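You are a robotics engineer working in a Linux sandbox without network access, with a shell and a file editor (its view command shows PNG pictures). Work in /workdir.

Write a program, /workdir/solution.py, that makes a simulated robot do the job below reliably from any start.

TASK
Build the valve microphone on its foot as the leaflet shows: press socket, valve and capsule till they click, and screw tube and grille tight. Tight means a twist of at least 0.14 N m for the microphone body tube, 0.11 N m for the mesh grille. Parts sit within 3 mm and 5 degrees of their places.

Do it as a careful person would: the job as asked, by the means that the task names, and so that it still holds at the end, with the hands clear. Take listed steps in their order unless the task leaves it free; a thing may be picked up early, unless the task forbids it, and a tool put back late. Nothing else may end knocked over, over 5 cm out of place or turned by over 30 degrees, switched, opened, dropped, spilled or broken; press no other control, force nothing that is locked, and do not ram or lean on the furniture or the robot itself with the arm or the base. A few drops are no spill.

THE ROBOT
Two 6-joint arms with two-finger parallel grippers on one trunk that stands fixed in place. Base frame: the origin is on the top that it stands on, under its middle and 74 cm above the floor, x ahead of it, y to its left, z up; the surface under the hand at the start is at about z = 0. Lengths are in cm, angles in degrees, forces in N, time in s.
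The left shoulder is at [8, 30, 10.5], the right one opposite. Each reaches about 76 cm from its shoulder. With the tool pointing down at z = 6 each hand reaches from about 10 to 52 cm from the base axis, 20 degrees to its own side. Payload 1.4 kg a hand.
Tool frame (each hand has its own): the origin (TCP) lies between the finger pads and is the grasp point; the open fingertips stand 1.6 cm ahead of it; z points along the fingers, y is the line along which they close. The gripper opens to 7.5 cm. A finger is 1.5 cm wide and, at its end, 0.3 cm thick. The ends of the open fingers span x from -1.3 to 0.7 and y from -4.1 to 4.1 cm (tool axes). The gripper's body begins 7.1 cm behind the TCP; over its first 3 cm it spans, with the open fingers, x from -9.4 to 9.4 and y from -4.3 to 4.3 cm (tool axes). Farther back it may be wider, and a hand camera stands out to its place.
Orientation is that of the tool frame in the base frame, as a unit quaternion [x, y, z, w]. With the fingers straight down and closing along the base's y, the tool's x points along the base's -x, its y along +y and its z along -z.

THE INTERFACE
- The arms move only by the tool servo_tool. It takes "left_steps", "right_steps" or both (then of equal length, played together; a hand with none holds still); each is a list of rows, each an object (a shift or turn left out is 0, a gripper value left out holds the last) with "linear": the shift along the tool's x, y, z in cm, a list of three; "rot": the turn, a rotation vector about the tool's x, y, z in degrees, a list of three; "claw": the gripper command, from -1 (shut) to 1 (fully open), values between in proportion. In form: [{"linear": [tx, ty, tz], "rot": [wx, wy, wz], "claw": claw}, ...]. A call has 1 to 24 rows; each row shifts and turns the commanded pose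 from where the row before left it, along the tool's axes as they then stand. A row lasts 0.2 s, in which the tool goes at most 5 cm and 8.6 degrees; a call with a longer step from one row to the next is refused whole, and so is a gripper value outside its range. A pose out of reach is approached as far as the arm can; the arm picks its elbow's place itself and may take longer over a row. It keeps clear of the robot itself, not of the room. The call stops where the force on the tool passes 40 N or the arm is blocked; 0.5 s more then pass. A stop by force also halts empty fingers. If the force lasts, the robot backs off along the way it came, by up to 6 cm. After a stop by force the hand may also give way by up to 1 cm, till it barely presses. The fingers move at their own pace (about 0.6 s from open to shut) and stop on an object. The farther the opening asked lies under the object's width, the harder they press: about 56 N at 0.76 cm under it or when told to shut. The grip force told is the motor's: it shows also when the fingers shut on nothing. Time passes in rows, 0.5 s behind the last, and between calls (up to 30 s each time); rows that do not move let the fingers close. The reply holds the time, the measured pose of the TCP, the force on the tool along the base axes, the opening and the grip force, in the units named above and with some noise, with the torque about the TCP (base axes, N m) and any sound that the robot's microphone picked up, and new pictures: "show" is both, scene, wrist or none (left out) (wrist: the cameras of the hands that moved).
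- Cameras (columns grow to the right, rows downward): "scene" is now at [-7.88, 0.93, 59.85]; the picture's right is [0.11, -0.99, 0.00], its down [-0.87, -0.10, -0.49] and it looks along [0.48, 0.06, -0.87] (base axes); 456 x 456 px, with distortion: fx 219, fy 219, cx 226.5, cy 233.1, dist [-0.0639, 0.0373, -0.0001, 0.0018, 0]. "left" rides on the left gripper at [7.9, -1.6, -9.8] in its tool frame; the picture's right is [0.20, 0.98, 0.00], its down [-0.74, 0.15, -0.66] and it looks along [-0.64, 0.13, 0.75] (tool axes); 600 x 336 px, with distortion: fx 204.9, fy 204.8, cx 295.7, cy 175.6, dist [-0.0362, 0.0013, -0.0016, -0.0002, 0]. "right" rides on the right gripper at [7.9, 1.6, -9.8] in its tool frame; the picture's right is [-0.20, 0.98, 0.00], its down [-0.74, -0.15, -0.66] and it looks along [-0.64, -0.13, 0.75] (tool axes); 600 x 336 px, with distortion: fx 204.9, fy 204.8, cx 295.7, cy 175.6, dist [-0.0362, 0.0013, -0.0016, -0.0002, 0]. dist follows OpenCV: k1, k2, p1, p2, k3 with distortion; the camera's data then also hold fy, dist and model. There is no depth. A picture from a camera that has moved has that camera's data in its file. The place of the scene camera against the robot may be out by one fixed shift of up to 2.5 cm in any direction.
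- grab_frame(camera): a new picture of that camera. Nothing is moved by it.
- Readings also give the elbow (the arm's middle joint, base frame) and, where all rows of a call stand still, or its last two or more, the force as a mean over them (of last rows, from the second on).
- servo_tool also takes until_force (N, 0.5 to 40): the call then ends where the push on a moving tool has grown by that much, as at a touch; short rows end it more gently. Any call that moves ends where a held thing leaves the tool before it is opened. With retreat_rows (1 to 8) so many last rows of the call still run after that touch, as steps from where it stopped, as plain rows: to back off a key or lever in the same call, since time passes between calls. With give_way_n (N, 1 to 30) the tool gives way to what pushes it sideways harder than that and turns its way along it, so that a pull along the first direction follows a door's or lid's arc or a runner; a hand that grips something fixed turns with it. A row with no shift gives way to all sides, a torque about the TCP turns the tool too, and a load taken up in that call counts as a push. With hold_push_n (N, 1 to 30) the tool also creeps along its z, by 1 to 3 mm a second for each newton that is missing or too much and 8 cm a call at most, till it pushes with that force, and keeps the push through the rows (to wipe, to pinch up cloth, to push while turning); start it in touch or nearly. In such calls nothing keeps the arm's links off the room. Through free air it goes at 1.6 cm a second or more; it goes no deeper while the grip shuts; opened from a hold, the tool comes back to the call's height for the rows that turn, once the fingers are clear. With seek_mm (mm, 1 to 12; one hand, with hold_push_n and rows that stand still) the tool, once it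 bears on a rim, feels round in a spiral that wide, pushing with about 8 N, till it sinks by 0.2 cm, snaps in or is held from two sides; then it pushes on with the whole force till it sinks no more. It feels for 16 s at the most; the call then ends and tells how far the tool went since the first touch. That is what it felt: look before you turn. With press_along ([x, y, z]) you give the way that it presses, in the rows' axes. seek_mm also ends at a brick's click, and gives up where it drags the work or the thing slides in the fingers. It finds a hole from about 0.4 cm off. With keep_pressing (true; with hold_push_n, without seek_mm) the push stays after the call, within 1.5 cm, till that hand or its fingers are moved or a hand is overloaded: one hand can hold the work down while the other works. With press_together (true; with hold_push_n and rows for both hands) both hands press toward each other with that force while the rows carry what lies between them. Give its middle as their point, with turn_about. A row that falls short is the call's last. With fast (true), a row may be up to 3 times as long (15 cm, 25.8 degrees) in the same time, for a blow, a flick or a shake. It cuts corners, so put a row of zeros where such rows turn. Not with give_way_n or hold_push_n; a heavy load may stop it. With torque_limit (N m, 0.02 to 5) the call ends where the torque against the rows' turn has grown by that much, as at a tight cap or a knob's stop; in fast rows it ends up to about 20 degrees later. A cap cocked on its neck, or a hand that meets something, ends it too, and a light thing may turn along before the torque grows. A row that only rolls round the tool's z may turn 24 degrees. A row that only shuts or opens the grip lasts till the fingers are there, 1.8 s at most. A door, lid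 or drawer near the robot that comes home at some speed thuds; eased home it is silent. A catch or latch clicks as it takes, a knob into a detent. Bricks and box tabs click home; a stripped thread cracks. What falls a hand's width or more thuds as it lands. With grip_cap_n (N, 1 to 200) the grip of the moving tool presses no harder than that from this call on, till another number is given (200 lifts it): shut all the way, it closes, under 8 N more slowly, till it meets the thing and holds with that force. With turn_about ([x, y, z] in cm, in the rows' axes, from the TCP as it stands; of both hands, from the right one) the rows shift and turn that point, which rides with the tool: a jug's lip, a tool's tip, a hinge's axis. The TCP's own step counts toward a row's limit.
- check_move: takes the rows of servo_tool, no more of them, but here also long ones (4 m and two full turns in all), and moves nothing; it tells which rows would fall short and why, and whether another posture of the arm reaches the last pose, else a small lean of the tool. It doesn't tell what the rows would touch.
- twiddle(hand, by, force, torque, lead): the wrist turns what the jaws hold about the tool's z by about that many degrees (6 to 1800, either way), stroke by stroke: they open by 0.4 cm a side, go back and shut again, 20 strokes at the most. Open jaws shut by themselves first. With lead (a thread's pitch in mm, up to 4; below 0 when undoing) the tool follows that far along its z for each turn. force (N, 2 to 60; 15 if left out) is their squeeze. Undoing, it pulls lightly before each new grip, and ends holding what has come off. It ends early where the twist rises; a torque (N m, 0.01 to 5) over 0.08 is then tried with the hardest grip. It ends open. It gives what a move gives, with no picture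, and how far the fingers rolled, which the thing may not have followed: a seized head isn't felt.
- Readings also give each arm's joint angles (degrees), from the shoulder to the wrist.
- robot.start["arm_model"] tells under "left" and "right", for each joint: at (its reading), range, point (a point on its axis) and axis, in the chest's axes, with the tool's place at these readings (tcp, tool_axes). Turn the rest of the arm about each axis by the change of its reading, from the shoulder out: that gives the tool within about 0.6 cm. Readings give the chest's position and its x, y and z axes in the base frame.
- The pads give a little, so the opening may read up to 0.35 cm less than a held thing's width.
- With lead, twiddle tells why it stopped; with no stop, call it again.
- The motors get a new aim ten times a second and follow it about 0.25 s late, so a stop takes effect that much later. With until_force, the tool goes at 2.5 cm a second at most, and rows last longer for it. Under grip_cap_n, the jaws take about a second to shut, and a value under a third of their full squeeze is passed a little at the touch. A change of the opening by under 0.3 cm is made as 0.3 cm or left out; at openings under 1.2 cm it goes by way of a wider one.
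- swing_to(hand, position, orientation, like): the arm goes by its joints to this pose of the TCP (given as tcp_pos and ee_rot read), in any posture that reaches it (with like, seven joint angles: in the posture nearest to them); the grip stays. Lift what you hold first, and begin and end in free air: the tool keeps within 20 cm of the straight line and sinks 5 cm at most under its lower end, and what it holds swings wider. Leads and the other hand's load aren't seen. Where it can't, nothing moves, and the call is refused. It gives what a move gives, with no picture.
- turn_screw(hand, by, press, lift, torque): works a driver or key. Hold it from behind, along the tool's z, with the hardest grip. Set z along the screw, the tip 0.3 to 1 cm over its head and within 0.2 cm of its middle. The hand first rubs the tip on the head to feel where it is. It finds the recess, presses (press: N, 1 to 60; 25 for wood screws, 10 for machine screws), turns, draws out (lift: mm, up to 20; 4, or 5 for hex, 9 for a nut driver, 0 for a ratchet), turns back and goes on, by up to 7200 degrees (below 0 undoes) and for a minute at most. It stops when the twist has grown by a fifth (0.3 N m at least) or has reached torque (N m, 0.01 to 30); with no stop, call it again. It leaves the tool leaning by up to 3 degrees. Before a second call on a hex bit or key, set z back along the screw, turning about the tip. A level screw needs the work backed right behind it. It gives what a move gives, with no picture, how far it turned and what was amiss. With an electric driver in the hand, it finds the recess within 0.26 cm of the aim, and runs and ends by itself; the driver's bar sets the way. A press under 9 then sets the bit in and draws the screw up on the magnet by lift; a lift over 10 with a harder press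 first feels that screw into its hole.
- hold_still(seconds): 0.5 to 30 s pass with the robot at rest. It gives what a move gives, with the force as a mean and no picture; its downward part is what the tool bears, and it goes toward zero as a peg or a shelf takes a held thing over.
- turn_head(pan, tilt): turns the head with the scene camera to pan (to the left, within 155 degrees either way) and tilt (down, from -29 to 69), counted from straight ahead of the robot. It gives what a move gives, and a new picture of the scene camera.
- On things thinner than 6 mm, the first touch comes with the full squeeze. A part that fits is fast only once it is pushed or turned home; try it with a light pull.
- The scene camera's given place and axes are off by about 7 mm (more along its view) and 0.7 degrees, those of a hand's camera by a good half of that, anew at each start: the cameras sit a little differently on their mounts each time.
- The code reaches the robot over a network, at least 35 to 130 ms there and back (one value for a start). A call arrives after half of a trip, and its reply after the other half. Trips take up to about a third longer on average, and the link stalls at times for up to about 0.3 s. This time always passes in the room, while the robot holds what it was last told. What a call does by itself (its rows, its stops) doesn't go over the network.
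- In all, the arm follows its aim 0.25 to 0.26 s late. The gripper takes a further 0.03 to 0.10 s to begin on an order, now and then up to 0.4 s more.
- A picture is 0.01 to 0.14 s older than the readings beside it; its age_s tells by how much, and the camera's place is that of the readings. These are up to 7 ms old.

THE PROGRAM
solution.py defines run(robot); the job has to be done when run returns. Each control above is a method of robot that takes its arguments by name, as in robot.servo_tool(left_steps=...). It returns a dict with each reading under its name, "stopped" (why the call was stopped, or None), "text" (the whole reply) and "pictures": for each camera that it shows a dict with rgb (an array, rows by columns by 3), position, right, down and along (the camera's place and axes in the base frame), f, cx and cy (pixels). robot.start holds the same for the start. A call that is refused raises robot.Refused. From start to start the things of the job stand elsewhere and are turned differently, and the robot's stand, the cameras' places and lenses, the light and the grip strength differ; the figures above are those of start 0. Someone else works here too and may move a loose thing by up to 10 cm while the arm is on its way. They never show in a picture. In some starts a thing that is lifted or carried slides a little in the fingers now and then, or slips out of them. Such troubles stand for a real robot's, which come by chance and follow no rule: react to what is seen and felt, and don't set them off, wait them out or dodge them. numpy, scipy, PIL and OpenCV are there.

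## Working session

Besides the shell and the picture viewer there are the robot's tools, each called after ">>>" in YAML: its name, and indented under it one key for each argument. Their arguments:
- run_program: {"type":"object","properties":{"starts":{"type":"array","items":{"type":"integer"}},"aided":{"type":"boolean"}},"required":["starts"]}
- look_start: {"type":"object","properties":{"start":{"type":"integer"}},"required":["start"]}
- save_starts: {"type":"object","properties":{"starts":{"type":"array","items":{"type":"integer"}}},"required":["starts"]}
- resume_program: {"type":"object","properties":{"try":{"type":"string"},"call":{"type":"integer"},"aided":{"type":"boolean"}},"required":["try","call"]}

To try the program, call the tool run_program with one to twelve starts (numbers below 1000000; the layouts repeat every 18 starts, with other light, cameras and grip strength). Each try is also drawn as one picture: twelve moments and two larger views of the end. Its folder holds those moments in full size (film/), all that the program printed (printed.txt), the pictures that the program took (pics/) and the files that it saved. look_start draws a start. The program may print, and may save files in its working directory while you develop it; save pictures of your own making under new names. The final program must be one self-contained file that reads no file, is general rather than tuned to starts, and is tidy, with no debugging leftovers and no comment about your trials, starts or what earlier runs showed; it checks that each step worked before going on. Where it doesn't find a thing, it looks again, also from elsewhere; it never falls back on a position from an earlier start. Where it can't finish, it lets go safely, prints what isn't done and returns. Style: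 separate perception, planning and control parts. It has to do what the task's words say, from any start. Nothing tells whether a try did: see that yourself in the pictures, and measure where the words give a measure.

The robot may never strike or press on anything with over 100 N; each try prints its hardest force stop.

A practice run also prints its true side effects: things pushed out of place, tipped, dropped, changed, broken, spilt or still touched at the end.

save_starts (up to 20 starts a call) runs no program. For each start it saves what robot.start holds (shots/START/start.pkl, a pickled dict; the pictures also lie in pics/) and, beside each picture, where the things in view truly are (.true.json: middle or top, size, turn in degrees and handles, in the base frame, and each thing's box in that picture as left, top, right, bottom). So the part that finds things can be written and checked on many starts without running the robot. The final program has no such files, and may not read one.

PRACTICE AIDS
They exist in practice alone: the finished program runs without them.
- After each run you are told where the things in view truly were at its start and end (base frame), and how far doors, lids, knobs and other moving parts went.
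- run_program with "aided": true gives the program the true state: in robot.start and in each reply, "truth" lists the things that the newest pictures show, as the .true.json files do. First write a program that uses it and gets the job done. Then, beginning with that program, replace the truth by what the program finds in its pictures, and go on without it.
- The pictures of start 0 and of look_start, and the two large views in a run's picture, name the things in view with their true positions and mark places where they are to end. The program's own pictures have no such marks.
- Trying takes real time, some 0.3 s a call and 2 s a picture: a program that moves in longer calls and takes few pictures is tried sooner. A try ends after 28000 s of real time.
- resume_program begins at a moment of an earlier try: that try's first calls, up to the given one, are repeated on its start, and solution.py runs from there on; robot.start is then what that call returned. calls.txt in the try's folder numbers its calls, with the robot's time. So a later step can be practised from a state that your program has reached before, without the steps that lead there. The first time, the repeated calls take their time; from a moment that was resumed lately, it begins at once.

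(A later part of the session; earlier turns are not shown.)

```bash
cd /workdir && cat dev/src/e_scene.py
```

```text
# ======================================================================================================
# Perception: where the board, the parts and the hands are
# ======================================================================================================

LARGEST_FIRST = ("foot", "tube", "foam", "grille", "socket", "capsule", "transformer", "valve")
UNREST_IN_HAND = np.array([0.05, 0.01, 0.05, 0.1, 0.7, 0.1])

Standing = collections.namedtuple("Standing", "offset height tilt")


def camera_pose(picture):
    axes = np.column_stack([picture["right"], picture["down"], picture["along"]])
    return pose(picture["position"], nearest_rotation(axes))


def bulk_of(arm, posture, width):
    """An arm and its fingers as they hide things from a camera that they do not carry."""
    middles, radii = arm.balls(posture)
    return [Balls(middles[0], radii + 0.8), Fingers(Guess(arm.forward(posture)), width, 0.25)]


class Shot:
    """A picture, the hand that took it if the head did not, and how the hands stood."""

    def __init__(self, hand, picture, hands):
        self.hand, self.picture = hand, picture
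        self.stances = {hand: (hand.posture, hand.width) for hand in hands}


class Part:
    """A part of the kit. Its pose is kept in the frame of its bearer: a hand, the foot, or else the scene.

    The valve's sense is the log odds that it is the way round that its pose says.
    """

    def __init__(self, name):
        self.name, self.solid, self.fit, self.done, self.edges = name, SOLIDS[name], FITS.get(name), False, 0
        self.local = self.bearer = self.covariance = self.unrest = self.last_seen = None
        self.given_up, self.sense = False, 0.0

    @property
    def held(self):
        return self.bearer is not None and not isinstance(self.bearer, Part)

    @property
    def known(self):
        return self.bearer.known if isinstance(self.bearer, Part) else self.local is not None

    @property
    def T(self):
        return self.bearer.T @ self.local if self.bearer else self.local

    @property
    def middle(self):
        return apply(self.T, Z * self.solid.length / 2)

    @property
    def squash(self):
        """How the fingers narrow the foam while they hold it, in its own axes."""
        squash = np.eye(4)
        if self.name == "foam" and self.held:
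            squash[:3, :3] -= np.outer(*[self.local[1, :3]] * 2) * max(1 - self.bearer.width / 2 / self.solid.radius, 0)
        return squash

    def spread(self, local, sigmas):
        """Twists of so much along and about the bearer's axes, turning about the part's middle."""
        twists = np.eye(6)
        twists[:3, 3:] = np.radians(cross_matrix(local[:3, 2] * self.solid.length / 2))
        return twists * sigmas

    def put(self, local, bearer, doubt, unrest=None):
        """Sets the pose, how far off it may be, and how far it may change from one look to the next."""
        if self.local is not None and bearer is self.bearer:
            local = pose(local[:3, 3], rot(turn_between(self.local[:3, 2], local[:3, 2])) @ self.local[:3, :3])
        self.local, self.bearer, self.edges = local, bearer, 0
        if unrest is None:
            unrest = UNREST_IN_HAND if self.held else np.divide(doubt, 6)
        self.covariance, self.unrest = (s @ s.T for s in (self.spread(local, doubt), self.spread(local, unrest)))

    def found(self, find):
        """Takes over a find. A valve that has barely moved is taken to be the same way round as before."""
        local = find.local
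        if self.name == "valve" and self.known and not self.held:
            alike = local[:3, 2] @ self.T[:3, 2]
            if abs(alike) < 0.8 or norm(apply(local, Z * VALVE_MIDDLE) - self.middle) > 3:
                self.sense = 0.0
            elif alike < 0:
                local = local @ VALVE_REVERSED
        self.put(local, self.bearer if self.held else None, find.doubt)

    def lose(self):
        self.last_seen, self.local, self.bearer, self.sense = self.middle, None, None, 0.0

    def cylinders(self):
        T = self.T
        return [(apply(T, Z * low), T[:3, 2], radius, high - low) for radius, low, high in self.solid.bulk]


class Scene:
    """What is known of the work place. Its frame is fixed to the board as the head's camera first shows it."""

    def __init__(self, hands):
        self.hands = hands
        self.parts = {name: Part(name) for name in SOLIDS}
        self.foot = self.parts["foot"]
        self.board, self.origin, self.head_error = pose(), np.zeros(3), np.zeros(6)
        self.canvases = []

    def standing(self):
        """The parts whose place is known and that are in no hand."""
        return [part for part in self.parts.values() if part.known and not part.held]

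    def lost(self):
        return [self.parts[name] for name in LARGEST_FIRST if self.parts[name].local is None]

    def next_part(self):
        return next((self.parts[name] for name in FITS if not self.parts[name].done), None)

    def load_of(self, hand):
        return next((part for part in self.parts.values() if part.bearer is hand), None)

    def on_table(self, points):
        """Whether the points lie over the table, in front of the robot's own feet."""
        x, y = np.moveaxis((points - self.origin)[..., :2], -1, 0)
        inside = (np.abs(apply(inv(self.board), points)[..., :2]) < TABLE_HALF).all(-1)
        return inside & (x > np.select([np.abs(y) < 7, np.abs(y) > 18], [6.5, 11.5], 0))

    def ground(self, points, part):
        """The height of what the part would rest on under each point: the table, the board or the foot's plate."""
        heights = BOARD_TOP * (np.abs(apply(inv(self.board), points))[..., :2] < BOARD_HALF[:2]).all(-1)
        if part is self.foot or not self.foot.known:
            return heights
        radii, tops = self.foot.solid.corners[3:1:-1].T
        plate = np.interp(norm((points - self.foot.T[:3, 3])[..., :2]), radii, tops, right=-9)
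        return np.maximum(heights, plate + self.foot.T[2, 3])

    def places_on_foot(self, part):
        """Where the part would be if it is the next to go on and has landed on what is built."""
        if not self.foot.known or part is not self.next_part():
            return []
        return [self.foot.T @ pose(Z * height) for height in sorted({part.fit.seat, part.fit.rest, min(part.fit.mouths)})]

    def on_foot(self, part):
        """How the part stands to the foot: how far beside its axis, how high and how tilted."""
        T = inv(self.foot.T) @ part.T
        return Standing(norm(T[:2, 3]), T[2, 3], angle_between(T[:3, 2], Z))

    def fix(self, part):
        """Notes that the part is home on the foot."""
        part.put(pose(Z * part.fit.seat), self.foot, np.array([0.04, 0.04, 0.08, 0.3, 0.3, 0]), np.zeros(6))
        part.done = True

    def find_board(self, shot):
        camera = Guess(camera_pose(shot.picture), np.diag([0.05, 0.05, 1.6, 0.7, 0.7, 0.05]))
        view = self._view(shot, camera)
        xs, ys = np.arange(0, 60, 0.5), np.arange(-55, 65, 0.5)
        ground = np.stack([*np.meshgrid(xs, ys, indexing="ij"), np.full((len(xs), len(ys)), BOARD_TOP)], -1)
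        hue = blueness(view.colours(view.project(ground)))
        hidden = np.any([thing.hides(ground.reshape(-1, 3), view.eye) for thing in view.blockers], axis=0)
        seen = view.shows(ground) & ~hidden.reshape(hue.shape)
        votes = np.tanh(14 * (hue - np.percentile(hue[seen], 90) + 0.13)) * seen
        tried = []
        for yaw in range(-16, 17, 2):
            patch = np.stack([*np.mgrid[-20:20.1:0.5, -38:38.1:0.5]], -1) @ rot([0, 0, yaw])[:2, :2]
            sums = cv2.filter2D(votes, -1, (np.abs(patch) < FELT_HALF[:2]).all(-1).astype(float),
                                borderType=cv2.BORDER_CONSTANT)
            tried.append((sums.max(), yaw, ground.reshape(-1, 3)[sums.argmax()] * [1, 1, 0]))
        score, yaw, middle = max(tried, key=lambda entry: entry[0])
        felt = Felt(Guess(pose(middle, rot([0, 0, yaw])), np.diag([2.0, 2, 0, 0, 0, 3])))
        support = adjust([(view, felt, view.blockers)], (14, 8, 4, 2))[felt][0]
        self.board, self.head_error = felt.guess.T, camera.spread @ camera.steps
        return support > 0.25

    def calibrate(self, shots):
        """Learns where each hand's camera sits from its fingers, then each arm's errors from the felt's outline."""
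        for hand in self.hands:
            own = [shot for shot in shots if shot.hand is hand]
            self._find_mount(hand, own)
            hand.arm.covariance[12:18, 12:18] += np.diag([1.6, 1.6, 0, 0, 0, 0.9]) ** 2
            for shot in own:
                self.locate(shot)
        shifts = [hand.arm.forward(hand.arm.home) - hand.motors.forward(hand.arm.home) for hand in self.hands]
        self.origin = np.mean(shifts, axis=0)[:3, 3] * [1, 1, 0]

    @staticmethod
    def _find_mount(hand, shots):
        spread = np.kron(np.eye(2), hand.mount[:3, :3]) @ np.diag([0.25, 0.25, 0.5, 0.25, 0.25, 0.25])
        tried = []
        for start in ((0, 0, 0), (0, 0, 1.5), (0, 0, -1.5), (0, 1.5, 0), (0, -1.5, 0), (1.5, 0, 0), (-1.5, 0, 0)):
            mount = Guess(hand.mount, spread)
            mount.move_to(np.r_[start, 0, 0, 0])
            sightings = [(View(shot.picture, mount), Fingers(Guess(pose()), shot.stances[hand][1]), []) for shot in shots]
            tried.append((sum(suit for suit, _ in adjust(sightings, (14, 8, 4, 2)).values()), mount.T))
        hand.mount = max(tried, key=lambda entry: entry[0])[1]

    def _view(self, shot, camera):
        """The view of a shot, with the robot's own parts as what may hide things."""
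        view = View(shot.picture, camera)
        view.blockers = []
        for hand, (posture, width) in shot.stances.items():
            view.blockers += [Fingers(camera.parent, width)] if hand is shot.hand else bulk_of(hand.arm, posture, width)
        return view

    def view(self, shot, drift=0.1):
        """The view of a shot as the arm's errors, or the head's, are known now. The joints may have drifted since."""
        hand = shot.hand
        if hand is None:
            camera = nudged(camera_pose(shot.picture), self.head_error)
            return self._view(shot, Guess(camera, np.diag([3, 3, 3, 3, 3, 3]) * drift))
        posture = shot.stances[hand][0]
        root = root_of(hand.arm.covariance + np.diag(np.r_[[drift] * 6, [0] * 12, [drift / 5] * 3, [0] * 3]) ** 2)
        tool = Guess(hand.arm.forward(posture), hand.arm.error_twists(posture) @ root)
        tool.root = root
        return self._view(shot, Guess(hand.mount, FIXED, tool))

    def landmarks(self):
        return [Felt(Guess(self.board)), Item(RING, Guess(self.board @ pose(RING_PLACE)))]

    def locate(self, shot):
        """Learns the arm's errors from the felt's outline alone, starting from several guesses."""
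        tried, rng = [], np.random.default_rng(0)
        for attempt in range(8):
            view, felt = self.view(shot), Felt(Guess(self.board))
            tool = view.guess.parent
            doubt = np.sqrt(np.trace(tool.covariance[3:, 3:]))
            tool.move_to(rng.normal(size=len(tool.steps)) * (attempt > 0))
            suit, amount = adjust([(view, felt, view.blockers)], (40, 25, 14, 8, 4, 2) if doubt > 1.5 else (14, 8, 4, 2))[felt]
            tried.append((suit * amount - tool.steps @ tool.steps, tool))
            if suit > 0.5 and amount > 100:
                break
        score, tool = max(tried, key=lambda entry: entry[0])
        if score > 25:
            self._learn(shot.hand.arm, tool)
        return score

    @staticmethod
    def _learn(arm, tool):
        arm.set_errors(arm.errors + tool.root @ tool.steps)
        arm.covariance = tool.root @ tool.doubt @ tool.root.T

    def _fit(self, shots, reaches):
        """Fits cameras and known parts to shots of one moment. Gives the views, and each part's item and support."""
        views, items = [self.view(shot) for shot in shots], {}
        guesses = {hand: Guess(hand.arm.forward(posture), np.diag([0.2, 0.2, 0.2, 0.6, 0.6, 0.6]))
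                   for hand, (posture, _) in shots[0].stances.items()}
        guesses.update({shot.hand: view.guess.parent for shot, view in zip(shots, views)})
        guesses[None] = None
        for part in self.parts.values():
            if part.known:
                guesses[part] = Guess(part.local, root_of(part.covariance + part.unrest), guesses[part.bearer])
                items[part] = Item(part.solid, guesses[part], part.squash)
        things = self.landmarks() + list(items.values())
        support = adjust([(view, item, view.blockers + things[2:]) for view in views for item in things], reaches)
        self.canvases = [Canvas(view, self) for view in views]
        for canvas in self.canvases:
            for name, item in zip(["ring"] + [part.name for part in items], things[1:]):
                canvas.add(name, item)
        return views, items, {part: support[item][0] for part, item in items.items()}

    def canvas_of(self, shot):
        self._fit([shot], (4, 2))
        return self.canvases[0]

    def seek(self, canvases):
        """Searches the canvases for the lost parts. A doubtful find is kept as the place to look at more closely."""
        for part in self.lost():
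            find = Search(self, part, canvases).at_rest(self.board[:3, 3], 60)
            if find and find.sure:
                part.found(find)
                for canvas in canvases:
                    canvas.add(part.name, Item(part.solid, Guess(part.T)))
                self._orient(part, canvases)
            elif part.last_seen is None:
                part.last_seen = (find.local if find else self.board)[:3, 3]

    @staticmethod
    def _orient(part, canvases):
        """Adds up what the canvases tell of the valve's way round. Turns it if they speak against it, and says so."""
        if part.name != "valve" or not part.known or part.held or part.done:
            return False
        part.sense = min(part.sense + sum(dome_odds(canvas, part.T) for canvas in canvases), 12)
        if part.sense > -1:
            return False
        part.sense = -part.sense
        part.put(part.local @ VALVE_REVERSED, None, np.array([0.3, 0.3, 0.1, 2, 2, 3]))
        return True

    def _check(self, part, item, edges, closely):
        """Checks that a part is where it was fitted, and searches for it if in doubt. Tells whether it has changed."""
        search = Search(self, part, self.canvases, item.guess.parent.T if part.held else pose())
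        here = search.judge(item.guess.local if part.held else item.guess.T, None, edges)
        steady = here.likely and not (part.held and edges < 0.8 * part.edges)
        if here.share < 0.3 or (steady and not closely):
            return False
        find = search.in_hand(part.local) if part.held else search.at_rest(item.middle, 3 if here.likely else 13)
        lead = 2.0 if part.held and len(self.canvases) == 1 else 0.6
        if find and (find.sure or (part.held and not find.refuted)) and find.score > 1.05 * here.score + lead:
            part.found(find)
            return True
        if here.refuted and not (part.held and part.fit.grip):
            part.lose()
            return True
        return False

    def look(self, shots, closely=None):
        """Corrects the arms' errors and the parts' poses by shots of one moment. Returns the parts that have moved."""
        (views, items, support), changed = self._fit(shots, (8, 4, 2, 2)), []
        for part in (self.parts[name] for name in LARGEST_FIRST):
            if not part.known or part.done or (part.held and part.bearer is not shots[0].hand):
                continue
            large = any(part.solid.radius * view.focal[0] > 6.5 * norm(part.middle - view.eye) for view in views)
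            before = part.T
            if large and self._check(part, items[part], support[part], part is closely):
                if not part.known or norm(apply(part.T - before, [0 * Z, Z * part.solid.length])).max() > 1.2:
                    changed.append(part)
                views, items, support = self._fit(shots, (8, 4, 2, 2))
        if shots[0].hand:
            for shot, view in zip(shots, views):
                self._learn(shot.hand.arm, view.guess.parent)
            for part, item in items.items():
                part.local, part.covariance, part.edges = item.guess.local, item.guess.covariance, support[part]
        return changed + [part for part in items if self._orient(part, self.canvases)]
```

```bash
cd /workdir && cat dev/src/f_plan.py dev/src/f_plan2.py
```

```text
# ======================================================================================================
# Planning: clearance and paths
# ======================================================================================================

PARKED = np.array([-35.0, -12, 90, 75, 90, 0])
RAISED = np.array([0.0, -10, 92, 80, 90, 0])
CLEAR = 1.8
ARRIVAL = 1.5


class Room:
    """What one hand has to keep clear of, with its fingers at some opening and with what it carries."""

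    def __init__(self, scene, hand, width, load=None, leave_out=(), other_at=None, high=False):
        self.arm, self.scene = hand.arm, scene
        self.fixtures = [LEAFLET, BESIDE_BOARD] + [KIT_SPACE] * high
        self.points = finger_points(width) if load is None else np.vstack([finger_points(width), load])
        self.cylinders = [cylinder for part in scene.standing() if part not in leave_out for cylinder in part.cylinders()]
        self.cylinders.append((apply(scene.board, RING_PLACE), Z, RING.radius, RING.length))
        other = hand.other
        self.cylinders += [(scene.origin, Z, 6.5, 70), (other.arm.base, Z, 7.2, 28)]
        posture = other.posture if other_at is None else other_at
        middles, radii = other.arm.balls(posture)
        fingers = apply(other.arm.forward(posture), finger_points(other.width)[::3])
        self.other_arm = Balls(np.vstack([middles[0], fingers]), np.r_[radii, np.ones(len(fingers))] + 1.5)

    def _distance(self, points):
        on_board = apply(inv(self.scene.board), points)
        distances = [points[..., 2], box_distance(on_board, pose(), BOARD_HALF + Z * BOARD_TOP)]
        distances += [fixture.distance(on_board) for fixture in self.fixtures]
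        distances += [cylinder_distance(points, *cylinder) for cylinder in self.cylinders]
        return np.min(distances, axis=0)

    def clearance(self, postures):
        """For each posture, the least gap of the fingers and the load, or of the rest less an allowance."""
        postures = np.atleast_2d(postures)
        points = carried(self.arm.forward(postures), self.points)
        middles, radii = self.arm.balls(postures)
        own_base = cylinder_distance(middles[:, 11:], self.arm.base, Z, 5.8, 21) - radii[11:]
        bulk = np.minimum(self._distance(middles), self.other_arm.distance(middles)) - radii
        fine = np.minimum(self._distance(points).min(1), self.other_arm.distance(points[:, ::3]).min(1))
        return np.minimum(fine, np.minimum(bulk.min(1), own_base.min(1)) - 0.6)

    def passable(self, start, end, margin):
        """Whether the straight way between two postures keeps the margin, or at least that of its ends."""
        line = np.linspace(start, end, int(np.abs(end - start).max() / 2) + 3)
        if len(line) > 12 and self.clearance(line[3:-3:4]).min() < -3:
            return False
        gaps = self.clearance(line)
        steps = np.arange(len(line))
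        return bool((gaps >= np.minimum(margin, np.minimum(gaps[0] + 0.1 * steps, gaps[-1] + 0.1 * steps[::-1]) - 0.15)).all())

    def route(self, start, goal, rng, margin=CLEAR):
        """Postures from start to goal with a free straight way between each two, or None."""
        if self.passable(start, goal, margin):
            return [start, goal]
        trees = [[start]], [[goal]]
        for attempt in range(260):
            grown, met = trees[attempt % 2], trees[1 - attempt % 2]
            way = grown[rng.integers(len(grown)) if attempt > 30 else 0]
            spread = min(3 + attempt / 6, 22) * np.array([1, 0.7, 0.7, 1.2, 1, 1.5])
            step = rng.uniform(0, 0.4) * (met[0][0] - way[-1]) + rng.normal(0, spread) + rng.uniform() * np.array([0, -12, -22, 0, 0, 0])
            via = np.clip(way[-1] + step, self.arm.limits[:, 0] + 3, self.arm.limits[:, 1] - 3)
            if self.clearance(via)[0] < margin or not self.passable(way[-1], via, margin):
                continue
            grown.append(way + [via])
            for rest in [met[0]] + sorted(met[1:], key=lambda other: norm(other[-1] - via))[:3]:
                if self.passable(via, rest[-1], margin):
                    joined = grown[-1] + rest[::-1]
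                    return self._shortened(joined[::-1] if attempt % 2 else joined, margin)
        return None

    def _shortened(self, way, margin):
        for skip in range(len(way) - 1, 1, -1):
            for first in range(len(way) - skip):
                if self.passable(way[first], way[first + skip], margin):
                    return self._shortened(way[:first + 1] + way[first + skip:], margin)
        return way

    def way_out(self, posture, height=0):
        """A straight move, as a pose in the tool's axes, into free air and above some height.

        The fingers stay in their own planes, so that they slide off whatever lies between them.
        """
        T, gap = self.arm.forward(posture), self.clearance(posture)[0]
        slants, turns = np.array(list(itertools.product(range(-75, 76, 15), (0, -2.5, 2.5)))).T
        twists = np.hstack([rot(np.outer(slants, Y)) @ -Z @ T[:3, :3].T, np.outer(turns, T[:3, 1])])
        costs, postures, found = 0.1 * np.abs(turns) + 0.002 * np.abs(slants), posture, []
        for step in range(15):
            tools = np.array([nudged(T, step * twist) for twist in twists])
            postures, reach = self.arm.inverse(tools, postures)
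            gaps = self.clearance(postures)
            if step:
                possible = (reach > min(self.arm.room(posture), 2) - 0.5) & (gaps > min(gap, 0.5) - 0.15)
                costs += np.where(possible, 0.1 / gaps.clip(0.15, CLEAR) + 0.2 / reach.clip(1), np.inf)
            lowest = carried(tools, self.points)[..., 2].min(1)
            totals = costs + 3 * (CLEAR + 0.2 - gaps).clip(0) + 0.5 * (height - lowest).clip(0)
            found.append((totals.min(), inv(T) @ tools[totals.argmin()]))
            if min(total for total, _ in found) <= costs.min():
                break
        return min(found, key=lambda entry: entry[0])[1]


def pointing(yaw, pitch):
    """The tool turned from straight down so that its camera looks toward the yaw, its fingers pitched that way."""
    return rot([0, 0, yaw]) @ rot([0, -pitch, 0]) @ DOWN


def random_sights(hand, spots, rng, count):
    """Random postures, the rays from the hand's camera to the spots at each, and whether these lie in the picture."""
    postures = rng.uniform([-50, -25, 50, -10, 55, -110], [85, 30, 140, 86, 125, 110], (count, 6))
    cameras = hand.arm.forward(postures) @ hand.mount
    seen = carried(np.linalg.inv(cameras), spots)
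    return postures, spots - cameras[:, None, :3, 3], (np.abs(seen[..., :2]) < seen[..., 2:] * [1.25, 0.72]).all(-1)


def best_sight(hand, rooms, postures, spots, shown, wanted, blockers=()):
    """Of the postures that are free in the rooms, the one that shows most of what is wanted, and what it shows."""
    ranked = np.argsort(-shown @ wanted)[:1000]
    for room in rooms:
        ranked = ranked[room.clearance(postures[ranked]) > 2.2][:60] if len(ranked) else ranked
    if not len(ranked):
        return None, np.zeros(len(spots))
    fingers, shown = Fingers(Guess(pose()), hand.width), shown[ranked]
    for row, T in zip(shown, hand.arm.forward(postures[ranked])):
        row *= ~fingers.hides(apply(inv(T), spots), hand.mount[:3, 3])
        for blocker in blockers:
            row *= ~blocker.hides(spots, apply(T, hand.mount[:3, 3]))
    best = np.argmax(shown @ wanted)
    return postures[ranked[best]], shown[best]


def view_from_above(scene, hand, spots, wanted, rng):
    """The posture whose camera best shows the spots that are still wanted, and how well it shows each of them."""
    postures, rays, framed = random_sights(hand, spots, rng, 4000)
    shown = framed * np.minimum(24 / norm(rays), 1) ** 2 * np.minimum(-1.3 * unit(rays)[..., 2], 1)
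    return best_sight(hand, [Room(scene, hand, hand.width, other_at=PARKED, high=True)], postures, spots, shown, wanted)


def view_from_beside(scene, part, rng):
    """A posture for the free hand that shows a part going onto the foot, from across the view of the holding hand."""
    holder, hand, (high, *_) = part.bearer, part.bearer.other, part.fit.mouths
    heights = np.linspace(min(part.fit.mouths) - 2, high + ARRIVAL + 2, 8)
    ahead = unit(apply(scene.foot.T, Z * high) - (holder.T @ holder.mount)[:3, 3])
    spots = np.vstack([apply(scene.foot.T, np.outer(heights, Z)) + side * part.solid.radius * ahead for side in (-1, 1)])
    postures, rays, framed = random_sights(hand, spots, rng, 30000)
    shown = framed * np.minimum(17 / norm(rays), 1) * (1 - (unit(rays) @ ahead) ** 2) * (1.2 - unit(rays)[..., 2] ** 2)
    seated = holder.arm.inverse(shifted(holder.T, -Z * (high + ARRIVAL - part.fit.seat)), holder.posture)[0][0]
    rooms = [Room(scene, hand, hand.width, other_at=posture, high=True) for posture in (holder.posture, seated)]
    blockers = bulk_of(holder.arm, holder.posture, holder.width)
    return best_sight(hand, rooms, postures, spots, shown, np.ones(len(spots)), blockers)[0]
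# ======================================================================================================
# Planning: holds and transfers
# ======================================================================================================

FULL_OPENING = 7.5
LIFT = 2.5
SPINS = np.array([pose(rotation=rot([0, 0, angle])) for angle in range(0, 360, 10)])

# Ways to open the fingers round a part: how much wider than it, how far askew to it, and what that costs.
TAKING_STYLES = ((2.0, 0, 0), (1.1, 0, 0.5), (2.9, 30, 1.0), (2.9, -30, 1.0))

# A hold's grasp is the part's pose in the tool. A transfer with no goal ends on the foot.
Hold = collections.namedtuple("Hold", "score part hand grasp opening posture")
Transfer = collections.namedtuple("Transfer", "score hold goal")


def best_plan(plans):
    return max((plan for plan in plans if plan and plan.score > -np.inf), key=lambda plan: plan.score, default=None)


def opening_for(part, slack=2.0):
    return min(part.fit.width + slack, FULL_OPENING)


def grasp_of(part, pitch, lying):
    """The part's pose in the tool, with the fingers pitched so much from its axis.

    If it lies, the fingertips reach past its axis by a set amount, however they slant.
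    """
    R, depth = pointing(0, pitch).T, 0.9
    if lying:
        down, bite = unit(Z - R[:, 2] * R[2, 2]), min(part.fit.width / 2 - 0.4, part.fit.width / 4 + 0.15)
        depth = ((FINGER_POINTS[FINGER_POINTS[:, 2] > 0] @ down).max() - bite) / max(down[2], 0.3)
    return pose(Z * depth - R[:, 2] * part.fit.hold[lying], R)


def levelled(T):
    """The pose of a lying part, spun so that its y is level."""
    return spun_to(T, np.cross(Z, T[:3, 2])) if is_lying(T) else T


def centred(part, grasp):
    """The grasp once the closing fingers have brought the part's axis midway between them."""
    contact = apply(grasp, Z * part.fit.hold[is_lying(part.T)])
    return shifted(turned_about(grasp, contact, turn_between(grasp[:3, 2], grasp[:3, 2] * [1, 0, 1])), -Y * contact[1])


def load_points(part):
    """Points round the bulk of a held part, in the tool's axes."""
    ring = np.array([heading(angle) for angle in range(0, 360, 45)])
    return apply(part.local, np.vstack([ring * radius + Z * height for radius, low, high in part.solid.bulk
                                        for height in np.linspace(low, high, int((high - low) / 2.5) + 2)]))


def aligned(tool, held, position, axis):
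    """The tool's pose, turned as little as may be, that puts the held part at the position and along the axis."""
    T = tool @ held
    return pose(position, rot(turn_between(T[:3, 2], axis)) @ T[:3, :3]) @ inv(held)


def rated(room, tools, lift, allowance):
    """Rates tool poses by reach and clearance, as they are and lifted. Also gives the postures for both."""
    good = np.flatnonzero(tools[:, 2, 2] < -0.15)
    postures, reach, gaps = np.zeros((2, len(tools), 6)), np.full(len(tools), 20.0), np.ones(len(tools))
    for raised in (0, 1):
        if len(good):
            seeds = postures[0, good] if raised else None
            postures[raised, good], spare = room.arm.inverse(pose(Z * lift * raised) @ tools[good], seeds)
            reach[good] = np.minimum(reach[good], spare)
            good = good[spare > 2]
        if len(good):
            gaps[good] = np.minimum(gaps[good], room.clearance(postures[raised, good]) + allowance)
            good = good[gaps[good] > 0.12]
    scores = np.full(len(tools), -np.inf)
    scores[good] = -4 / reach[good] - 0.15 / gaps[good] - 0.3 * (postures[0, good, 5] / 110) ** 2
    return scores, postures[0], postures[1]


def level_hold(tools, lying):
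    """Whether each tool comes from above, its fingers side by side if the part lies."""
    return (tools[:, 2, 2] < -0.5) & (np.abs(tools[:, 2, 1]) < (0.18 if lying else 1))


class Planner:
    """Chooses holds and places.

    So that a plan that failed is not simply repeated, chance blurs the scores a little, and a hand that keeps
    missing a part is rated lower for it.
    """

    def __init__(self, scene, rng):
        self.scene, self.rng, self.chance, self.misses = scene, rng, 0.0, collections.Counter()

    def _rated(self, hand, opening, leave_out, tools, lift):
        room = Room(self.scene, hand, opening, leave_out=leave_out, other_at=PARKED)
        scores, *postures = rated(room, tools, lift, 0.3 * leave_out[0].held)
        scores += self.chance * self.rng.normal(size=len(scores)) - 0.2 * max(self.misses[leave_out[0], hand] - 1, 0)
        return (scores, *postures)

    def takes(self, part, without=None):
        """The best hold on the part for each hand, pitch and opening, the best first."""
        if part.held:
            return [Hold(0, part, part.bearer, part.local, None, None)]
        holds, lying = [], is_lying(part.T)
        for hand, pitch in itertools.product(self.scene.hands, range(-144, 145, 8)):
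            square = levelled(part.T) @ np.linalg.inv(grasp_of(part, pitch, lying) @ SPINS)
            square = square[level_hold(square, lying)]
            for slack, skew, cost in TAKING_STYLES if len(square) else ():
                if skew and not (lying and part.name == "valve"):
                    break
                tools = turned_about(pose(), apply(part.T, Z * part.fit.hold[lying]), Z * skew) @ square
                opening = opening_for(part, slack)
                scores, postures, _ = self._rated(hand, opening, [part, without], tools, LIFT)
                best = scores.argmax()
                holds.append(Hold(scores[best] - cost, part, hand, inv(tools[best]) @ part.T, opening, postures[best]))
                if scores[best] > -1:
                    break
        return sorted((hold for hold in holds if hold.score > -np.inf), key=lambda hold: -hold.score)

    def arrival(self, part, hand, grasp, goal):
        """How well a part so held can be put at the goal, or else on the foot, and the posture just above it."""
        onto_foot, lift = goal is None, LIFT
        if onto_foot:
            goal, lift = self.scene.foot.T @ pose(Z * part.fit.seat), max(part.fit.mouths) + ARRIVAL - part.fit.seat
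        tools = levelled(goal) @ SPINS @ inv(spun_to(grasp, Y))
        tools = tools[level_hold(tools, True)] if is_lying(goal) else tools
        if not len(tools):
            return -np.inf, None
        scores, _, arrivals = self._rated(hand, opening_for(part, 1.0), [part], tools, lift)
        pitch = np.degrees(np.arctan2(-grasp[0, 2], -grasp[2, 2]))
        awkward = ((pitch - 12) / 70) ** 2 + (pitch < -10) if onto_foot else 0
        return scores.max() - awkward, arrivals[scores.argmax()]

    def _transfer(self, holds, goal):
        best = None
        for hold in holds:
            if best is None or hold.score - 0.35 > best.score:
                score = hold.score + self.arrival(hold.part, hold.hand, centred(hold.part, hold.grasp), goal)[0]
                best = best_plan([best, Transfer(score, hold, goal)])
        return best

    def _resting_places(self, part, lying):
        """Poses for the part on the board, well clear of the other things, with a score for how clear they are."""
        board, radius, length = self.scene.board, part.solid.radius, part.solid.length
        spots = apply(board, [(x, y, BOARD_TOP) for x in range(-8, 9, 2) for y in range(-28, 29, 2)])
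        if lying:
            places = np.array([along(spot + Z * radius - heading(yaw) * length / 2, heading(yaw))
                               for spot in spots for yaw in range(0, 360, 20)])
        else:
            places = np.array([pose(spot) for spot in spots])
        core = carried(places, np.linspace(0 * Z, length * Z, 5))
        cylinders = Room(self.scene, self.scene.hands[0], 0, leave_out=[part]).cylinders
        gaps = np.min([cylinder_distance(core, *cylinder).min(1) for cylinder in cylinders], axis=0) - radius
        gaps = np.minimum(gaps, (FELT_HALF[:2] - np.abs(apply(inv(board), core)[..., :2])).min((1, 2)) - 0.5)
        places, gaps = places[gaps > 1.5], gaps[gaps > 1.5]
        return places, -2 / gaps.clip(0, 5) - 0.01 * norm(places[:, :3, 3] - part.T[:3, 3])

    def _to_one_of(self, holds, places, merits):
        """A transfer to the best of the places that the holds can serve, and that place's index."""
        tried, found = [], []
        for index in np.argsort(-merits)[:(merits > -np.inf).sum()]:
            if all(norm(difference(places[index], other) / [5, 5, 5, 30, 30, 30]) > 1 for other in tried):
                tried.append(places[index])
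                plan = self._transfer(holds, places[index])
                found += [(plan.score + merits[index], plan, index)] if plan else []
                if len(tried) >= (8 if found else 40):
                    break
        return max(found, key=lambda entry: entry[0])[1:] if found else (None, None)

    def _relay(self, part, holds):
        """A transfer that lays the part down where it can be taken well for the foot, scored as that second take."""
        plans = []
        for lying in (True, False) if part.name != "valve" else (True,):
            places, merits = self._resting_places(part, lying)
            seconds = np.full(len(places), -np.inf)
            for hand, pitch in itertools.product(self.scene.hands, (48, 56, 64) if lying else (16, 32)):
                grasp = grasp_of(part, pitch, lying)
                score = self.arrival(part, hand, grasp, None)[0]
                if score > -np.inf and len(places):
                    turns = [bearing(-T[2] if lying else T[:3, 3] - hand.arm.base) for T in places]
                    tools = places @ np.array([pose(rotation=rot(turn * Z)) for turn in turns]) @ inv(grasp)
                    seconds = np.maximum(seconds, score + self._rated(hand, opening_for(part), [part], tools, LIFT)[0])
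            plan, index = self._to_one_of(holds, places, seconds + merits)
            plans.append(plan and plan._replace(score=seconds[index] + min(plan.score + 2.5, 0)))
        return best_plan(plans)

    def stow(self, part, away_from=None):
        """A transfer of the part to any free place."""
        holds, plans = self.takes(part), []
        for lying in (True, False) if part.name != "valve" else (True,):
            places, merits = self._resting_places(part, lying)
            if away_from and away_from.known:
                merits = np.where(norm(carried(places, Z[None] * part.solid.length / 2)[:, 0] - away_from.middle) > 13, merits, -np.inf)
            plan = self._to_one_of(holds, places, merits)[0]
            plans.append(plan and plan._replace(score=plan.score - lying))
        return best_plan(plans)

    def fetch(self, part):
        """The next transfer toward getting the part onto the foot: straight there, by a stop, or of a part in its way."""
        holds = self.takes(part)
        direct = self._transfer(holds, None)
        if direct and direct.score > -2.5 - 3 * self.chance:
            return direct
        relay = self._relay(part, holds) if holds else None
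        best = best_plan([direct, relay and relay._replace(score=relay.score - 0.7)])
        if part.held or (best and best.score > -3.5):
            return best
        loose = [other for other in self.scene.standing() if other.fit and not other.done and other is not part]
        for other in sorted(loose, key=lambda other: norm(other.middle - part.middle))[:3]:
            freed = self.takes(part, other)
            if freed and (not holds or freed[0].score > holds[0].score + 0.5):
                return self.stow(other, part) or best
        return best

    def stroke(self, part):
        """The best hold from above for turning a part on the foot clockwise, and how far one stroke can go."""
        found = []
        for hand, pitch in itertools.product(self.scene.hands, range(0, 41, 8)):
            grasps, opening = grasp_of(part, pitch, False) @ SPINS, opening_for(part)
            scores, postures, _ = self._rated(hand, opening, [part], part.T @ np.linalg.inv(grasps), 0.5)
            joined = np.abs(np.roll(postures, -1, 0) - postures).max(1) < 25
            for first, count in itertools.product(range(len(grasps)), (4, 6, 9, 12)):
                span = (first + np.arange(count + 1)) % len(grasps)
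                if joined[span[:-1]].all() and scores[span].min() > -np.inf:
                    score = scores[span].min() + count / 8 - pitch / 25
                    found.append((Hold(score, part, hand, grasps[first], opening, postures[first]), 10 * count))
        return max(found, key=lambda entry: entry[0].score, default=(None, 0))

    def push(self, part):
        """The best way to set the fingertips a little over the crown of a part, to press it home."""
        holds, (crown, opening) = [], part.fit.crown
        for hand, pitch in itertools.product(self.scene.hands, range(0, 49, 8)):
            R = pointing(0, pitch).T
            grasps = pose([0.55 if pitch else 0.1, 0, 1.6] - R[:, 2] * (crown + 0.6), R) @ SPINS
            scores, postures, _ = self._rated(hand, opening, [part], part.T @ np.linalg.inv(grasps), 0.5)
            best = scores.argmax()
            holds.append(Hold(scores[best] - pitch / 25, part, hand, grasps[best], opening, postures[best]))
        return best_plan(holds)
```

```bash
cd /workdir && cat dev/x_full.py dev/zdev.py dev/build.sh dev/lib.py; cat dev/src/c_view2.py
```

```text
class DJob(Job):
    """logs every step with the truth beside the estimate"""
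    tb=None; pics=0
    def say(s,*a):
        open('steps.txt','a').write('%4d %6.1f '%(len(s.body.robot.log)-1+s.body.robot.__dict__.get('base',0),s.body.reply['time'])+' '.join(str(x) for x in a)+'\n')
    def true(s,name):
        for l in s.body.robot.log[::-1]:
            for t in l[2].get('truth',[]):
                if TRUE_NAMES.get(t['name'])==name: return t
    def err(s,p):
        t=s.true(p.name)
        if s.tb is None:
            b=[t for l in s.body.robot.log for t in l[2].get('truth',[]) if 'board' in t['name']]
            if b: s.tb=true_board(b)
        if t is None or not p.known: return ''
        return 'err %s tilt %.0f/%s'%(p.middle-apply(s.scene.board@inv(s.tb),t['centre']),angle_between(p.T[:3,2],Z),t['tilt'])
    def advance(s,p,tr):
        checkpoint(s.body.robot,p.name,s); t=time.process_time()
        try: Job.advance(s,p,tr)
        except Trouble as e: s.say('TROUBLE',p.name,e); raise
def _wrap(name,after=None):
    f=getattr(Job,name)
    def g(s,*a,**k):
        t=time.process_time(); p=next((x if isinstance(x,Part) else x.part for x in a if isinstance(x,(Part,Hold))),None); h=next((x for x in a if isinstance(x,Hold)),None)
        s.say('>',name,p.name if p else '',*([h.hand.name,'score %.1f'%h.score,'pitch %.0f'%np.degrees(np.arctan2(-h.grasp[0,2],-h.grasp[2,2])),'open',h.opening] if h and name=='close_in' else []))
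        o=f(s,*a,**k); s.say('<',name,o if o is not None else '',*([s.err(p),'on foot',np.array(s.scene.on_foot(p)) if s.scene.foot.known and p.known else ''] if p else []),'cpu %.0f'%(time.process_time()-t)); return o
    setattr(DJob,name,g)
for n in 'survey find inspect watch close_in take carry lay_down line_up insert let_go press_home screw'.split(): _wrap(n)
def _bear(s,p,off,d,F):
    o=Job.bear_down(s,p,off,d,F); s.say('  bear %.2f %.0fN'%(d,F),np.array(s.scene.on_foot(p)),extra_text(s.body.reply)); return o
DJob.bear_down=_bear
def _twist(s,h,*a):
    n=len(s.body.robot.log); o=Job.twist(s,h,*a); s.say('  twist',o,' '.join('%.0f'%(100*l[2][h.name+'_torque'][2]) for l in s.body.robot.log[n:]),'w',h.width); return o
DJob.twist=_twist
_slook,_scheck,_judge=Scene.look,Scene._check,Search.judge
NOTE=[]
def _j(s,local,doubt,edges):
    f=_judge(s,local,doubt,edges)
    if doubt is None: NOTE.append('%s%s %.2f/%.2f'%(s.part.name[:3],'*' if s.part.held else '',f.colour,f.edges) if f.share>=.3 else '')
    return f
Search.judge=_j
def _look(sc,shots,closely=None):
    shot=shots[0]; NOTE.clear(); t=time.process_time(); was={p:p.middle for p in sc.parts.values() if p.known}; j=JOB[0]
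    record(j,shots,closely); ch=_slook(sc,shots,closely); p=next((p for p in sc.parts.values() if p.held),None) or closely or next((sc.parts[n] for n in FITS if not sc.parts[n].done),sc.foot)
    j.say('  look',j.pics,''.join(x.hand.name[0] if x.hand else 's' for x in shots),'|'.join(n for n in NOTE if n).replace('0.','.'),p.name[:3],j.err(p),*['sense %.1f'%p.sense]*(p.name=='valve'),'%.0fs'%(time.process_time()-t),*['CHANGED %s %s %s'%(c.name,c.middle-was[c] if c.known else 'lost',j.err(c)) for c in ch])
    c=ch[0] if ch else p; draw(sc.canvases,'%d %s'%(j.pics,c.name),was[c] if c in was and not c.known else c.middle if c.known else sc.board[:3,3],max(5,c.solid.length*.8),j.pics); j.pics+=1
    return ch
Scene.look=_look
JOB=[None]
def record(j,shots,closely):
    os.makedirs('rec',exist_ok=True); c,j.scene.canvases,r=j.scene.canvases,[],j.body.reply; j.body.reply={k:v for k,v in r.items() if k!='pictures'}
    s=[copy.copy(x) for x in shots]
    for x in s: x.picture=dict(x.picture,rgb=cv2.imencode('.png',x.picture['rgb'])[1])
    _P(open(f'rec/{j.pics:03d}.pkl','wb')).dump((j,s,closely,{n:j.true(n) for n in SOLIDS})); j.scene.canvases,j.body.reply=c,r
def dev_main(r):
    if RESUME: j=restore(r,RESUME); j.body.reply=r.start
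    else: j=DJob(r)
    JOB[0]=j
    try:
        if not RESUME: j.survey(); j.say(*['\n      %s %s'%(p.name,j.err(p) if p.known else 'LOST') for p in j.scene.parts.values()])
        j.build()
    except Trouble as e: print('STOPPED',e)
    j.finish(); print('done',[n for n in FITS if j.scene.parts[n].done][-1:],'calls',len(r.log),'time',j.body.reply['time'],'cpu %.0f'%time.process_time())
import pickle, time, traceback
class Logged:
    def __init__(s,robot): s.r=robot; s.start=robot.start; s.Refused=robot.Refused; s.log=[('start',{},robot.start)]
    def __getattr__(s,n):
        def f(**k):
            o=getattr(s.r,n)(**k); s.log.append((n,k,{a:b for a,b in o.items() if a!='pictures'})); return o
        return f
def run(robot):
    np.set_printoptions(precision=2,suppress=True,linewidth=200)
    r=Logged(robot)
    try: dev_main(r)
    except Exception as e:
        open('trace.txt','w').write(traceback.format_exc()); print('EXC',repr(e),[(f.name,f.lineno) for f in traceback.extract_tb(e.__traceback__)[-3:]])
    finally: pickle.dump(r.log,open('log.pkl','wb'))
import io, json, os
class _P(pickle.Pickler):
    def persistent_id(s,o):
        if isinstance(o,Logged): return ('robot',)
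        if isinstance(o,type) and globals().get(o.__name__) is o: return ('g',o.__name__)
        if isinstance(o,Solid):
            for k,v in SOLIDS.items():
                if v is o: return ('solid',k)
        if isinstance(o,Convex):
            for k,v in globals().items():
                if v is o: return ('g',k)
def checkpoint(r,tag,state):
    n=len(r.log)-1+getattr(r,'__dict__').get('base',0)
    c,state.scene.canvases=state.scene.canvases,[]; _P(open(f'ck_{n}.pkl','wb')).dump(state); state.scene.canvases=c; open('ck.txt','a').write(f'{tag} {n}\n')
def restore(r,path):
    class U(pickle.Unpickler):
        def persistent_load(s,p): return r if p[0]=='robot' else SOLIDS[p[1]] if p[0]=='solid' else globals()[p[1]]
    r.base=int(path.split('ck_')[1][:-4]); return U(open(path,'rb')).load()
def extra_text(reply):
    return ' / '.join(l for l in reply['text'].split('\n') if not l.startswith(('left','right','time','chest','head')))
def draw(canvases,name,centre,r,index):
    os.makedirs('d',exist_ok=True); cv2.imwrite(f'd/{index:03d}.jpg',np.hstack([draw1(c,name,centre,r) for c in canvases]))
def draw1(canvas,name,centre,r,n=400):
    view=canvas.view; items=[i for i,_ in canvas.layers.values()]; u=view.project(centre); rr=r*view.focal[0]/max(view.depth(centre),3); k=n/2/rr; M=np.array([[k,0,n/2-k*u[0]],[0,k,n/2-k*u[1]]])
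    im=cv2.warpAffine((255*(view.rgb[...,::-1]/255.)**.75).astype(np.uint8),M,(n,n),flags=cv2.INTER_CUBIC)
    for it in items:
        s=search_edges(view,it,view.blockers+items,1)
        if s:
            for w in s.pixels@M[:,:2].T+M[:,2]:
                if w.min()>=0 and w.max()<n-1: im[int(round(w[1])),int(round(w[0]))]=(0,255,0)
    im=im[::-1,::-1].copy() if view.size[0]==600 else im
    cv2.putText(im,name,(2,12),0,.45,(0,255,255),1); return im
TRUE_NAMES={'microphone foot':'foot','output transformer':'transformer','valve socket':'socket','glass valve':'valve','microphone body tube':'tube','microphone capsule':'capsule','mesh grille':'grille','foam pop shield':'foam'}
def true_board(truth):
    b=[t for t in truth if 'board' in t['name']][0]
    return pose(np.array(b['centre'])*[1,1,0],rot([0,0,b['yaw']+90]))
RESUME=None
#!/bin/bash
# build.sh [extra dev files]
cd /workdir; python - "$@" <<'P'
import sys,glob
parts=[open(f).read().strip('\n') for f in sorted(glob.glob('dev/src/*.py'))+sys.argv[1:]]
open('solution.py','w').write('\n\n\n'.join(parts)+'\n'); compile(open('solution.py').read(),'s','exec')
P
import pickle,glob,sys,json,time,os
D='/workdir/dev/src/'
for f in sorted(glob.glob(D+'*.py')):
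    if os.path.basename(f)<os.environ.get('UPTO','z'): exec(compile(open(f).read(),f,'exec'))
np.set_printoptions(precision=2,suppress=True,linewidth=200)
def grid(ims,cols):
    H=max(i.shape[0] for i in ims);W=max(i.shape[1] for i in ims); M=np.zeros(((len(ims)+cols-1)//cols*H,cols*W,3),np.uint8)
    for k,i in enumerate(ims): M[k//cols*H:k//cols*H+i.shape[0],k%cols*W:k%cols*W+i.shape[1]]=i
    return M
def crop(v,c,r,pts=(),n=300,label='',gamma=.75):
    u=v.project(np.array(c,float)); r=r*v.focal[0]/max(v.depth(np.array(c,float)),3); k=n/2/r; M=np.array([[k,0,n/2-k*u[0]],[0,k,n/2-k*u[1]]])
    im=cv2.warpAffine((255*(v.rgb[...,::-1]/255.)**gamma).astype(np.uint8),M,(n,n),flags=cv2.INTER_CUBIC)
    for P,col in zip(pts,[(0,255,0),(0,0,255),(255,255,0),(255,0,255)]*5):
        for w in v.project(P)@M[:,:2].T+M[:,2]:
            if np.abs(w).max()<1e4: cv2.circle(im,(int(round(w[0])),int(round(w[1]))),1,col,-1)
    im=im[::-1,::-1].copy() if v.size[0]==600 else im
    cv2.putText(im,label,(2,12),0,.42,(0,255,255),1); return im
def cam_pose(p): return pose(p['position'],nearest_rotation(np.column_stack([p['right'],p['down'],p['along']])))
def read_pose(o,h): return pose(o[h+'_tcp_pos'],Rotation.from_quat(o[h+'_ee_rot']).as_matrix())
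NAMES={'microphone foot':'foot','output transformer':'transformer','valve socket':'socket','glass valve':'valve','microphone body tube':'tube','microphone capsule':'capsule','mesh grille':'grille','foam pop shield':'foam'}
exec(open('/workdir/dev/seed.py').read())
class Stub:
    Refused=Exception
    def __init__(s,start): s.start=start
def load_survey(d):
    log=pickle.load(open(d+'/log.pkl','rb')); j=Job(Stub(log[0][2])); H={h.name:h for h in j.hands}; shots=[]
    for n,p,st in pickle.load(open(d+'/shots.pkl','rb')):
        s=Shot(H.get(n),p,j.hands); s.stances={H[k]:v for k,v in st.items()}; shots.append(s)
    j.scene.find_board([s for s in shots if s.hand is None][0]); j.scene.calibrate(shots)
    return j,shots,log
def cached(): return {int(os.path.basename(f)[:-4]):pickle.load(open(f,'rb')) for f in sorted(glob.glob('/workdir/dev/cache/*.pkl'))}
class DJob(Job): pass
def unpickle(path):
    class U(pickle.Unpickler):
        def persistent_load(s,p): return None if p[0]=='robot' else SOLIDS[p[1]] if p[0]=='solid' else globals()[p[1]]
    return U(open(path if path[0]=='/' else glob.glob('/workdir/runs/'+path)[0],'rb')).load()
def rec(run,k):
    j,s,c,t=unpickle(f'{run}/rec/{k:03d}.pkl'); s=s if isinstance(s,list) else [s]
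    for x in s: x.picture['rgb']=cv2.imdecode(x.picture['rgb'],1)
    return j,s,c,t
# ======================================================================================================
# Perception: telling the parts from the ground by colour
# ======================================================================================================

FELT_COLOUR = np.array([65, 78, 106])

# Each paint is a mix of shades, in a picture balanced on the felt. A shade holds its share, its three tones and their
# standard deviations, all in hundredths.
PAINTS = {
    "felt": [(90, -44, -6, 0, 7, 2, 17), (10, -34, -6, -35, 12, 3, 30)],
    "wood": [(89, 46, 5, 57, 6, 2, 17), (8, 31, 2, 80, 8, 2, 12), (3, 42, 2, 10, 16, 3, 31)],
    "iron": [(86, 5, -3, -34, 5, 2, 24), (14, -14, -6, -75, 12, 2, 41)],
    "steel": [(57, 5, -3, 25, 7, 2, 41), (36, -34, -7, -41, 16, 2, 27), (7, 31, 1, -3, 9, 2, 25)],
    "can": [(70, 1, -2, 26, 7, 2, 36), (18, -22, -11, -44, 15, 5, 25), (12, 7, -29, -58, 15, 7, 22)],
    "brass": [(31, 79, 17, -9, 13, 4, 40), (29, 109, 26, -45, 10, 4, 47), (26, 131, 35, -54, 13, 4, 31),
              (15, 38, 6, -12, 21, 5, 56)],
    "satin": [(47, 68, 14, 19, 7, 2, 27), (20, 51, 7, -11, 12, 4, 25), (16, 17, 5, -54, 18, 4, 23),
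              (12, 37, 10, 78, 14, 4, 23), (6, 126, 23, -102, 21, 9, 27)],
    "red": [(59, 51, -49, -65, 16, 7, 22), (41, 86, -64, -76, 12, 5, 22)],
    "band": [(60, 63, -5, -10, 13, 8, 30), (40, 48, -15, -76, 26, 11, 30)],
    "white": [(89, 13, 1, 57, 7, 2, 26), (11, -5, -2, -9, 9, 2, 23)],
    "black": [(74, -1, -4, -63, 17, 3, 29), (26, 65, 8, -58, 25, 6, 29)],
    "glass": [(78, 2, -1, -8, 8, 2, 23), (22, -14, -3, -18, 9, 2, 21)],
    "mirror": [(75, 1, -5, 0, 14, 4, 29), (25, -37, -6, -31, 13, 2, 19)],
    "orange": [(78, 140, 6, 10, 8, 3, 20), (22, 119, 1, -12, 15, 3, 27)],
    "any": [(100, 30, 0, 0, 70, 25, 80)],
}


def tones_of(colours):
    """How warm, how green and how light the colours are."""
    red, green, blue = np.moveaxis(np.log((colours + 10) / 90), -1, 0)
    return np.array([red - blue, green - (red + blue) / 2, (red + green + blue) / 3], np.float32)


def likelihood(paints, tones):
    total = 0
    for shade in np.array([shade for paint in paints for shade in PAINTS[paint]], np.float32) / 100:
        squares = sum(((tone - mean) / sigma) ** 2 for tone, mean, sigma in zip(tones, shade[1:4], shade[4:]))
        total = total + shade[0] / shade[4:].prod() * np.exp(-0.5 * np.minimum(squares, 60))
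    return total / len(paints)


Weights = collections.namedtuple("Weights", "evidence most seen whole")


class Canvas:
    """A view whose camera is settled, and what each of its pixels should show: felt, wood, a known thing or anything."""

    def __init__(self, view, scene):
        self.view, self.layers = copy.copy(view), {}
        self.view.guess = Guess(view.T)
        pixels = np.stack(np.meshgrid(np.arange(0, view.size[0], 2.0), np.arange(0, view.size[1], 2.0)), -1)
        shape, back = pixels.shape[:2], inv(scene.board)
        self.rays = view.rays(pixels)
        reach = np.minimum((BOARD_TOP - view.eye[2]) / np.minimum(self.rays[:, 2], -1e-3), 150)
        ground = view.eye + self.rays * reach[:, None]
        robot = np.any([blocker.hides(ground, view.eye) for blocker in view.blockers], axis=0)
        self.open = ~ndimage.binary_dilation(robot.reshape(shape))
        on_board = apply(back, ground)
        plain = ~np.any([thing.hides(on_board, apply(back, view.eye), 1.3) for thing in (LEAFLET, BESIDE_BOARD)], axis=0)
        plain &= scene.on_table(ground) & (reach < 150)
        beyond = (np.abs(on_board) - FELT_HALF)[:, :2].max(1)
        grounds = {"felt": beyond < 0.4, "wood": beyond > -0.4, "steel": LETTERING.distance(on_board) < 0}
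        self.grounds = {paint: (where & plain).reshape(shape) for paint, where in grounds.items()}
        colours = view.smooth[::2, ::2][self.grounds["felt"] & self.open]
        self.gain = np.ones(3)
        if len(colours) > 150 and np.percentile(blueness(colours), 80) > 0:
            hue = blueness(colours)
            self.gain = FELT_COLOUR / np.median(colours[hue > np.percentile(hue, 80) - 0.13], axis=0)

    def add(self, name, item):
        """Puts in a thing whose place is known."""
        back, solid, eye = np.linalg.inv(item.T), item.solid, self.view.eye
        near = np.flatnonzero(norm(np.cross(self.rays, item.middle - eye)) < np.hypot(solid.radius, solid.length / 2))
        depth = np.full(len(self.rays), np.inf)
        depth[near] = solid.cast(np.tile(apply(back, eye), (len(near), 1)), self.rays[near] @ back[:3, :3].T)[0]
        self.layers[name] = Item(solid, Guess(item.guess.T), item.squash), depth.reshape(self.open.shape)

    def blockers(self, name):
        return self.view.blockers + [item for other, (item, _) in self.layers.items() if other != name]

    def evidence(self, name, points, paints):
        """For points of the named part: how much better the paints explain their colours than what else would show
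        there, how much that could be at the most, and whether they are in sight."""
        view = self.view
        pixels = view.project(points)
        seen = (view.depth(points) > 1) & ((pixels > 1) & (pixels < view.size - 3)).all(-1)
        column, row = np.rint(pixels[seen] / 2).astype(int).T
        colours = view.smooth[tuple(np.rint(pixels[seen]).astype(int).T[::-1])]
        tones, glare = tones_of(colours * self.gain), np.median(colours, axis=1) > 235
        visible, distances = self.open[row, column] & ~glare, norm(points[seen] - view.eye)
        alike = np.zeros(len(row), bool)
        behind = [([paint], where[row, column]) for paint, where in self.grounds.items()]
        for other, (item, depth) in self.layers.items():
            if other != name:
                visible &= distances < depth[row, column]
                behind.append((item.solid.colours, depth[row, column] < np.inf))
                alike |= behind[-1][1]
        ground, known = np.zeros(len(row)), np.zeros(len(row), bool)
        for shown, here in behind:
            if here.any():
                ground[here] += likelihood(shown, tones[:, here])
                known |= here
        anything = likelihood(["any"], tones)
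        odds = np.log((likelihood(paints, tones) + 0.04 * anything) / (ground + np.where(known, 0.2, 1) * anything))
        most = np.select([alike, known], [0.8, 3], 0.6)
        found = np.zeros((3, len(points)))
        found[:, seen] = np.array([odds.clip(np.where(alike, -0.8, -3), most), most, np.ones(len(row))]) * visible
        return found

    def weigh(self, name, poses, spacing):
        """For each pose of the named part, the Weights summed over its face. A near view counts for more."""
        solid = SOLIDS[name].closed()
        points, normals, runs, areas = solid.skin(spacing)
        placed = carried(poses, points)
        facing = (unit(self.view.eye - placed) * (normals @ poses[:, :3, :3].transpose(0, 2, 1))).sum(-1)
        sums = np.zeros((4, len(poses)))
        for paint in solid.colours:
            which, point = np.nonzero((facing > 0.15) & np.array([own == paint for own in solid.paints])[runs])
            weights = facing[which, point] * areas[point]
            sums += [np.bincount(which, weights * values, len(poses))
                     for values in (*self.evidence(name, placed[which, point], [paint]), 1)]
        return sums * np.minimum(30 / norm(poses[:, :3, 3] - self.view.eye), 2) ** 2
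```

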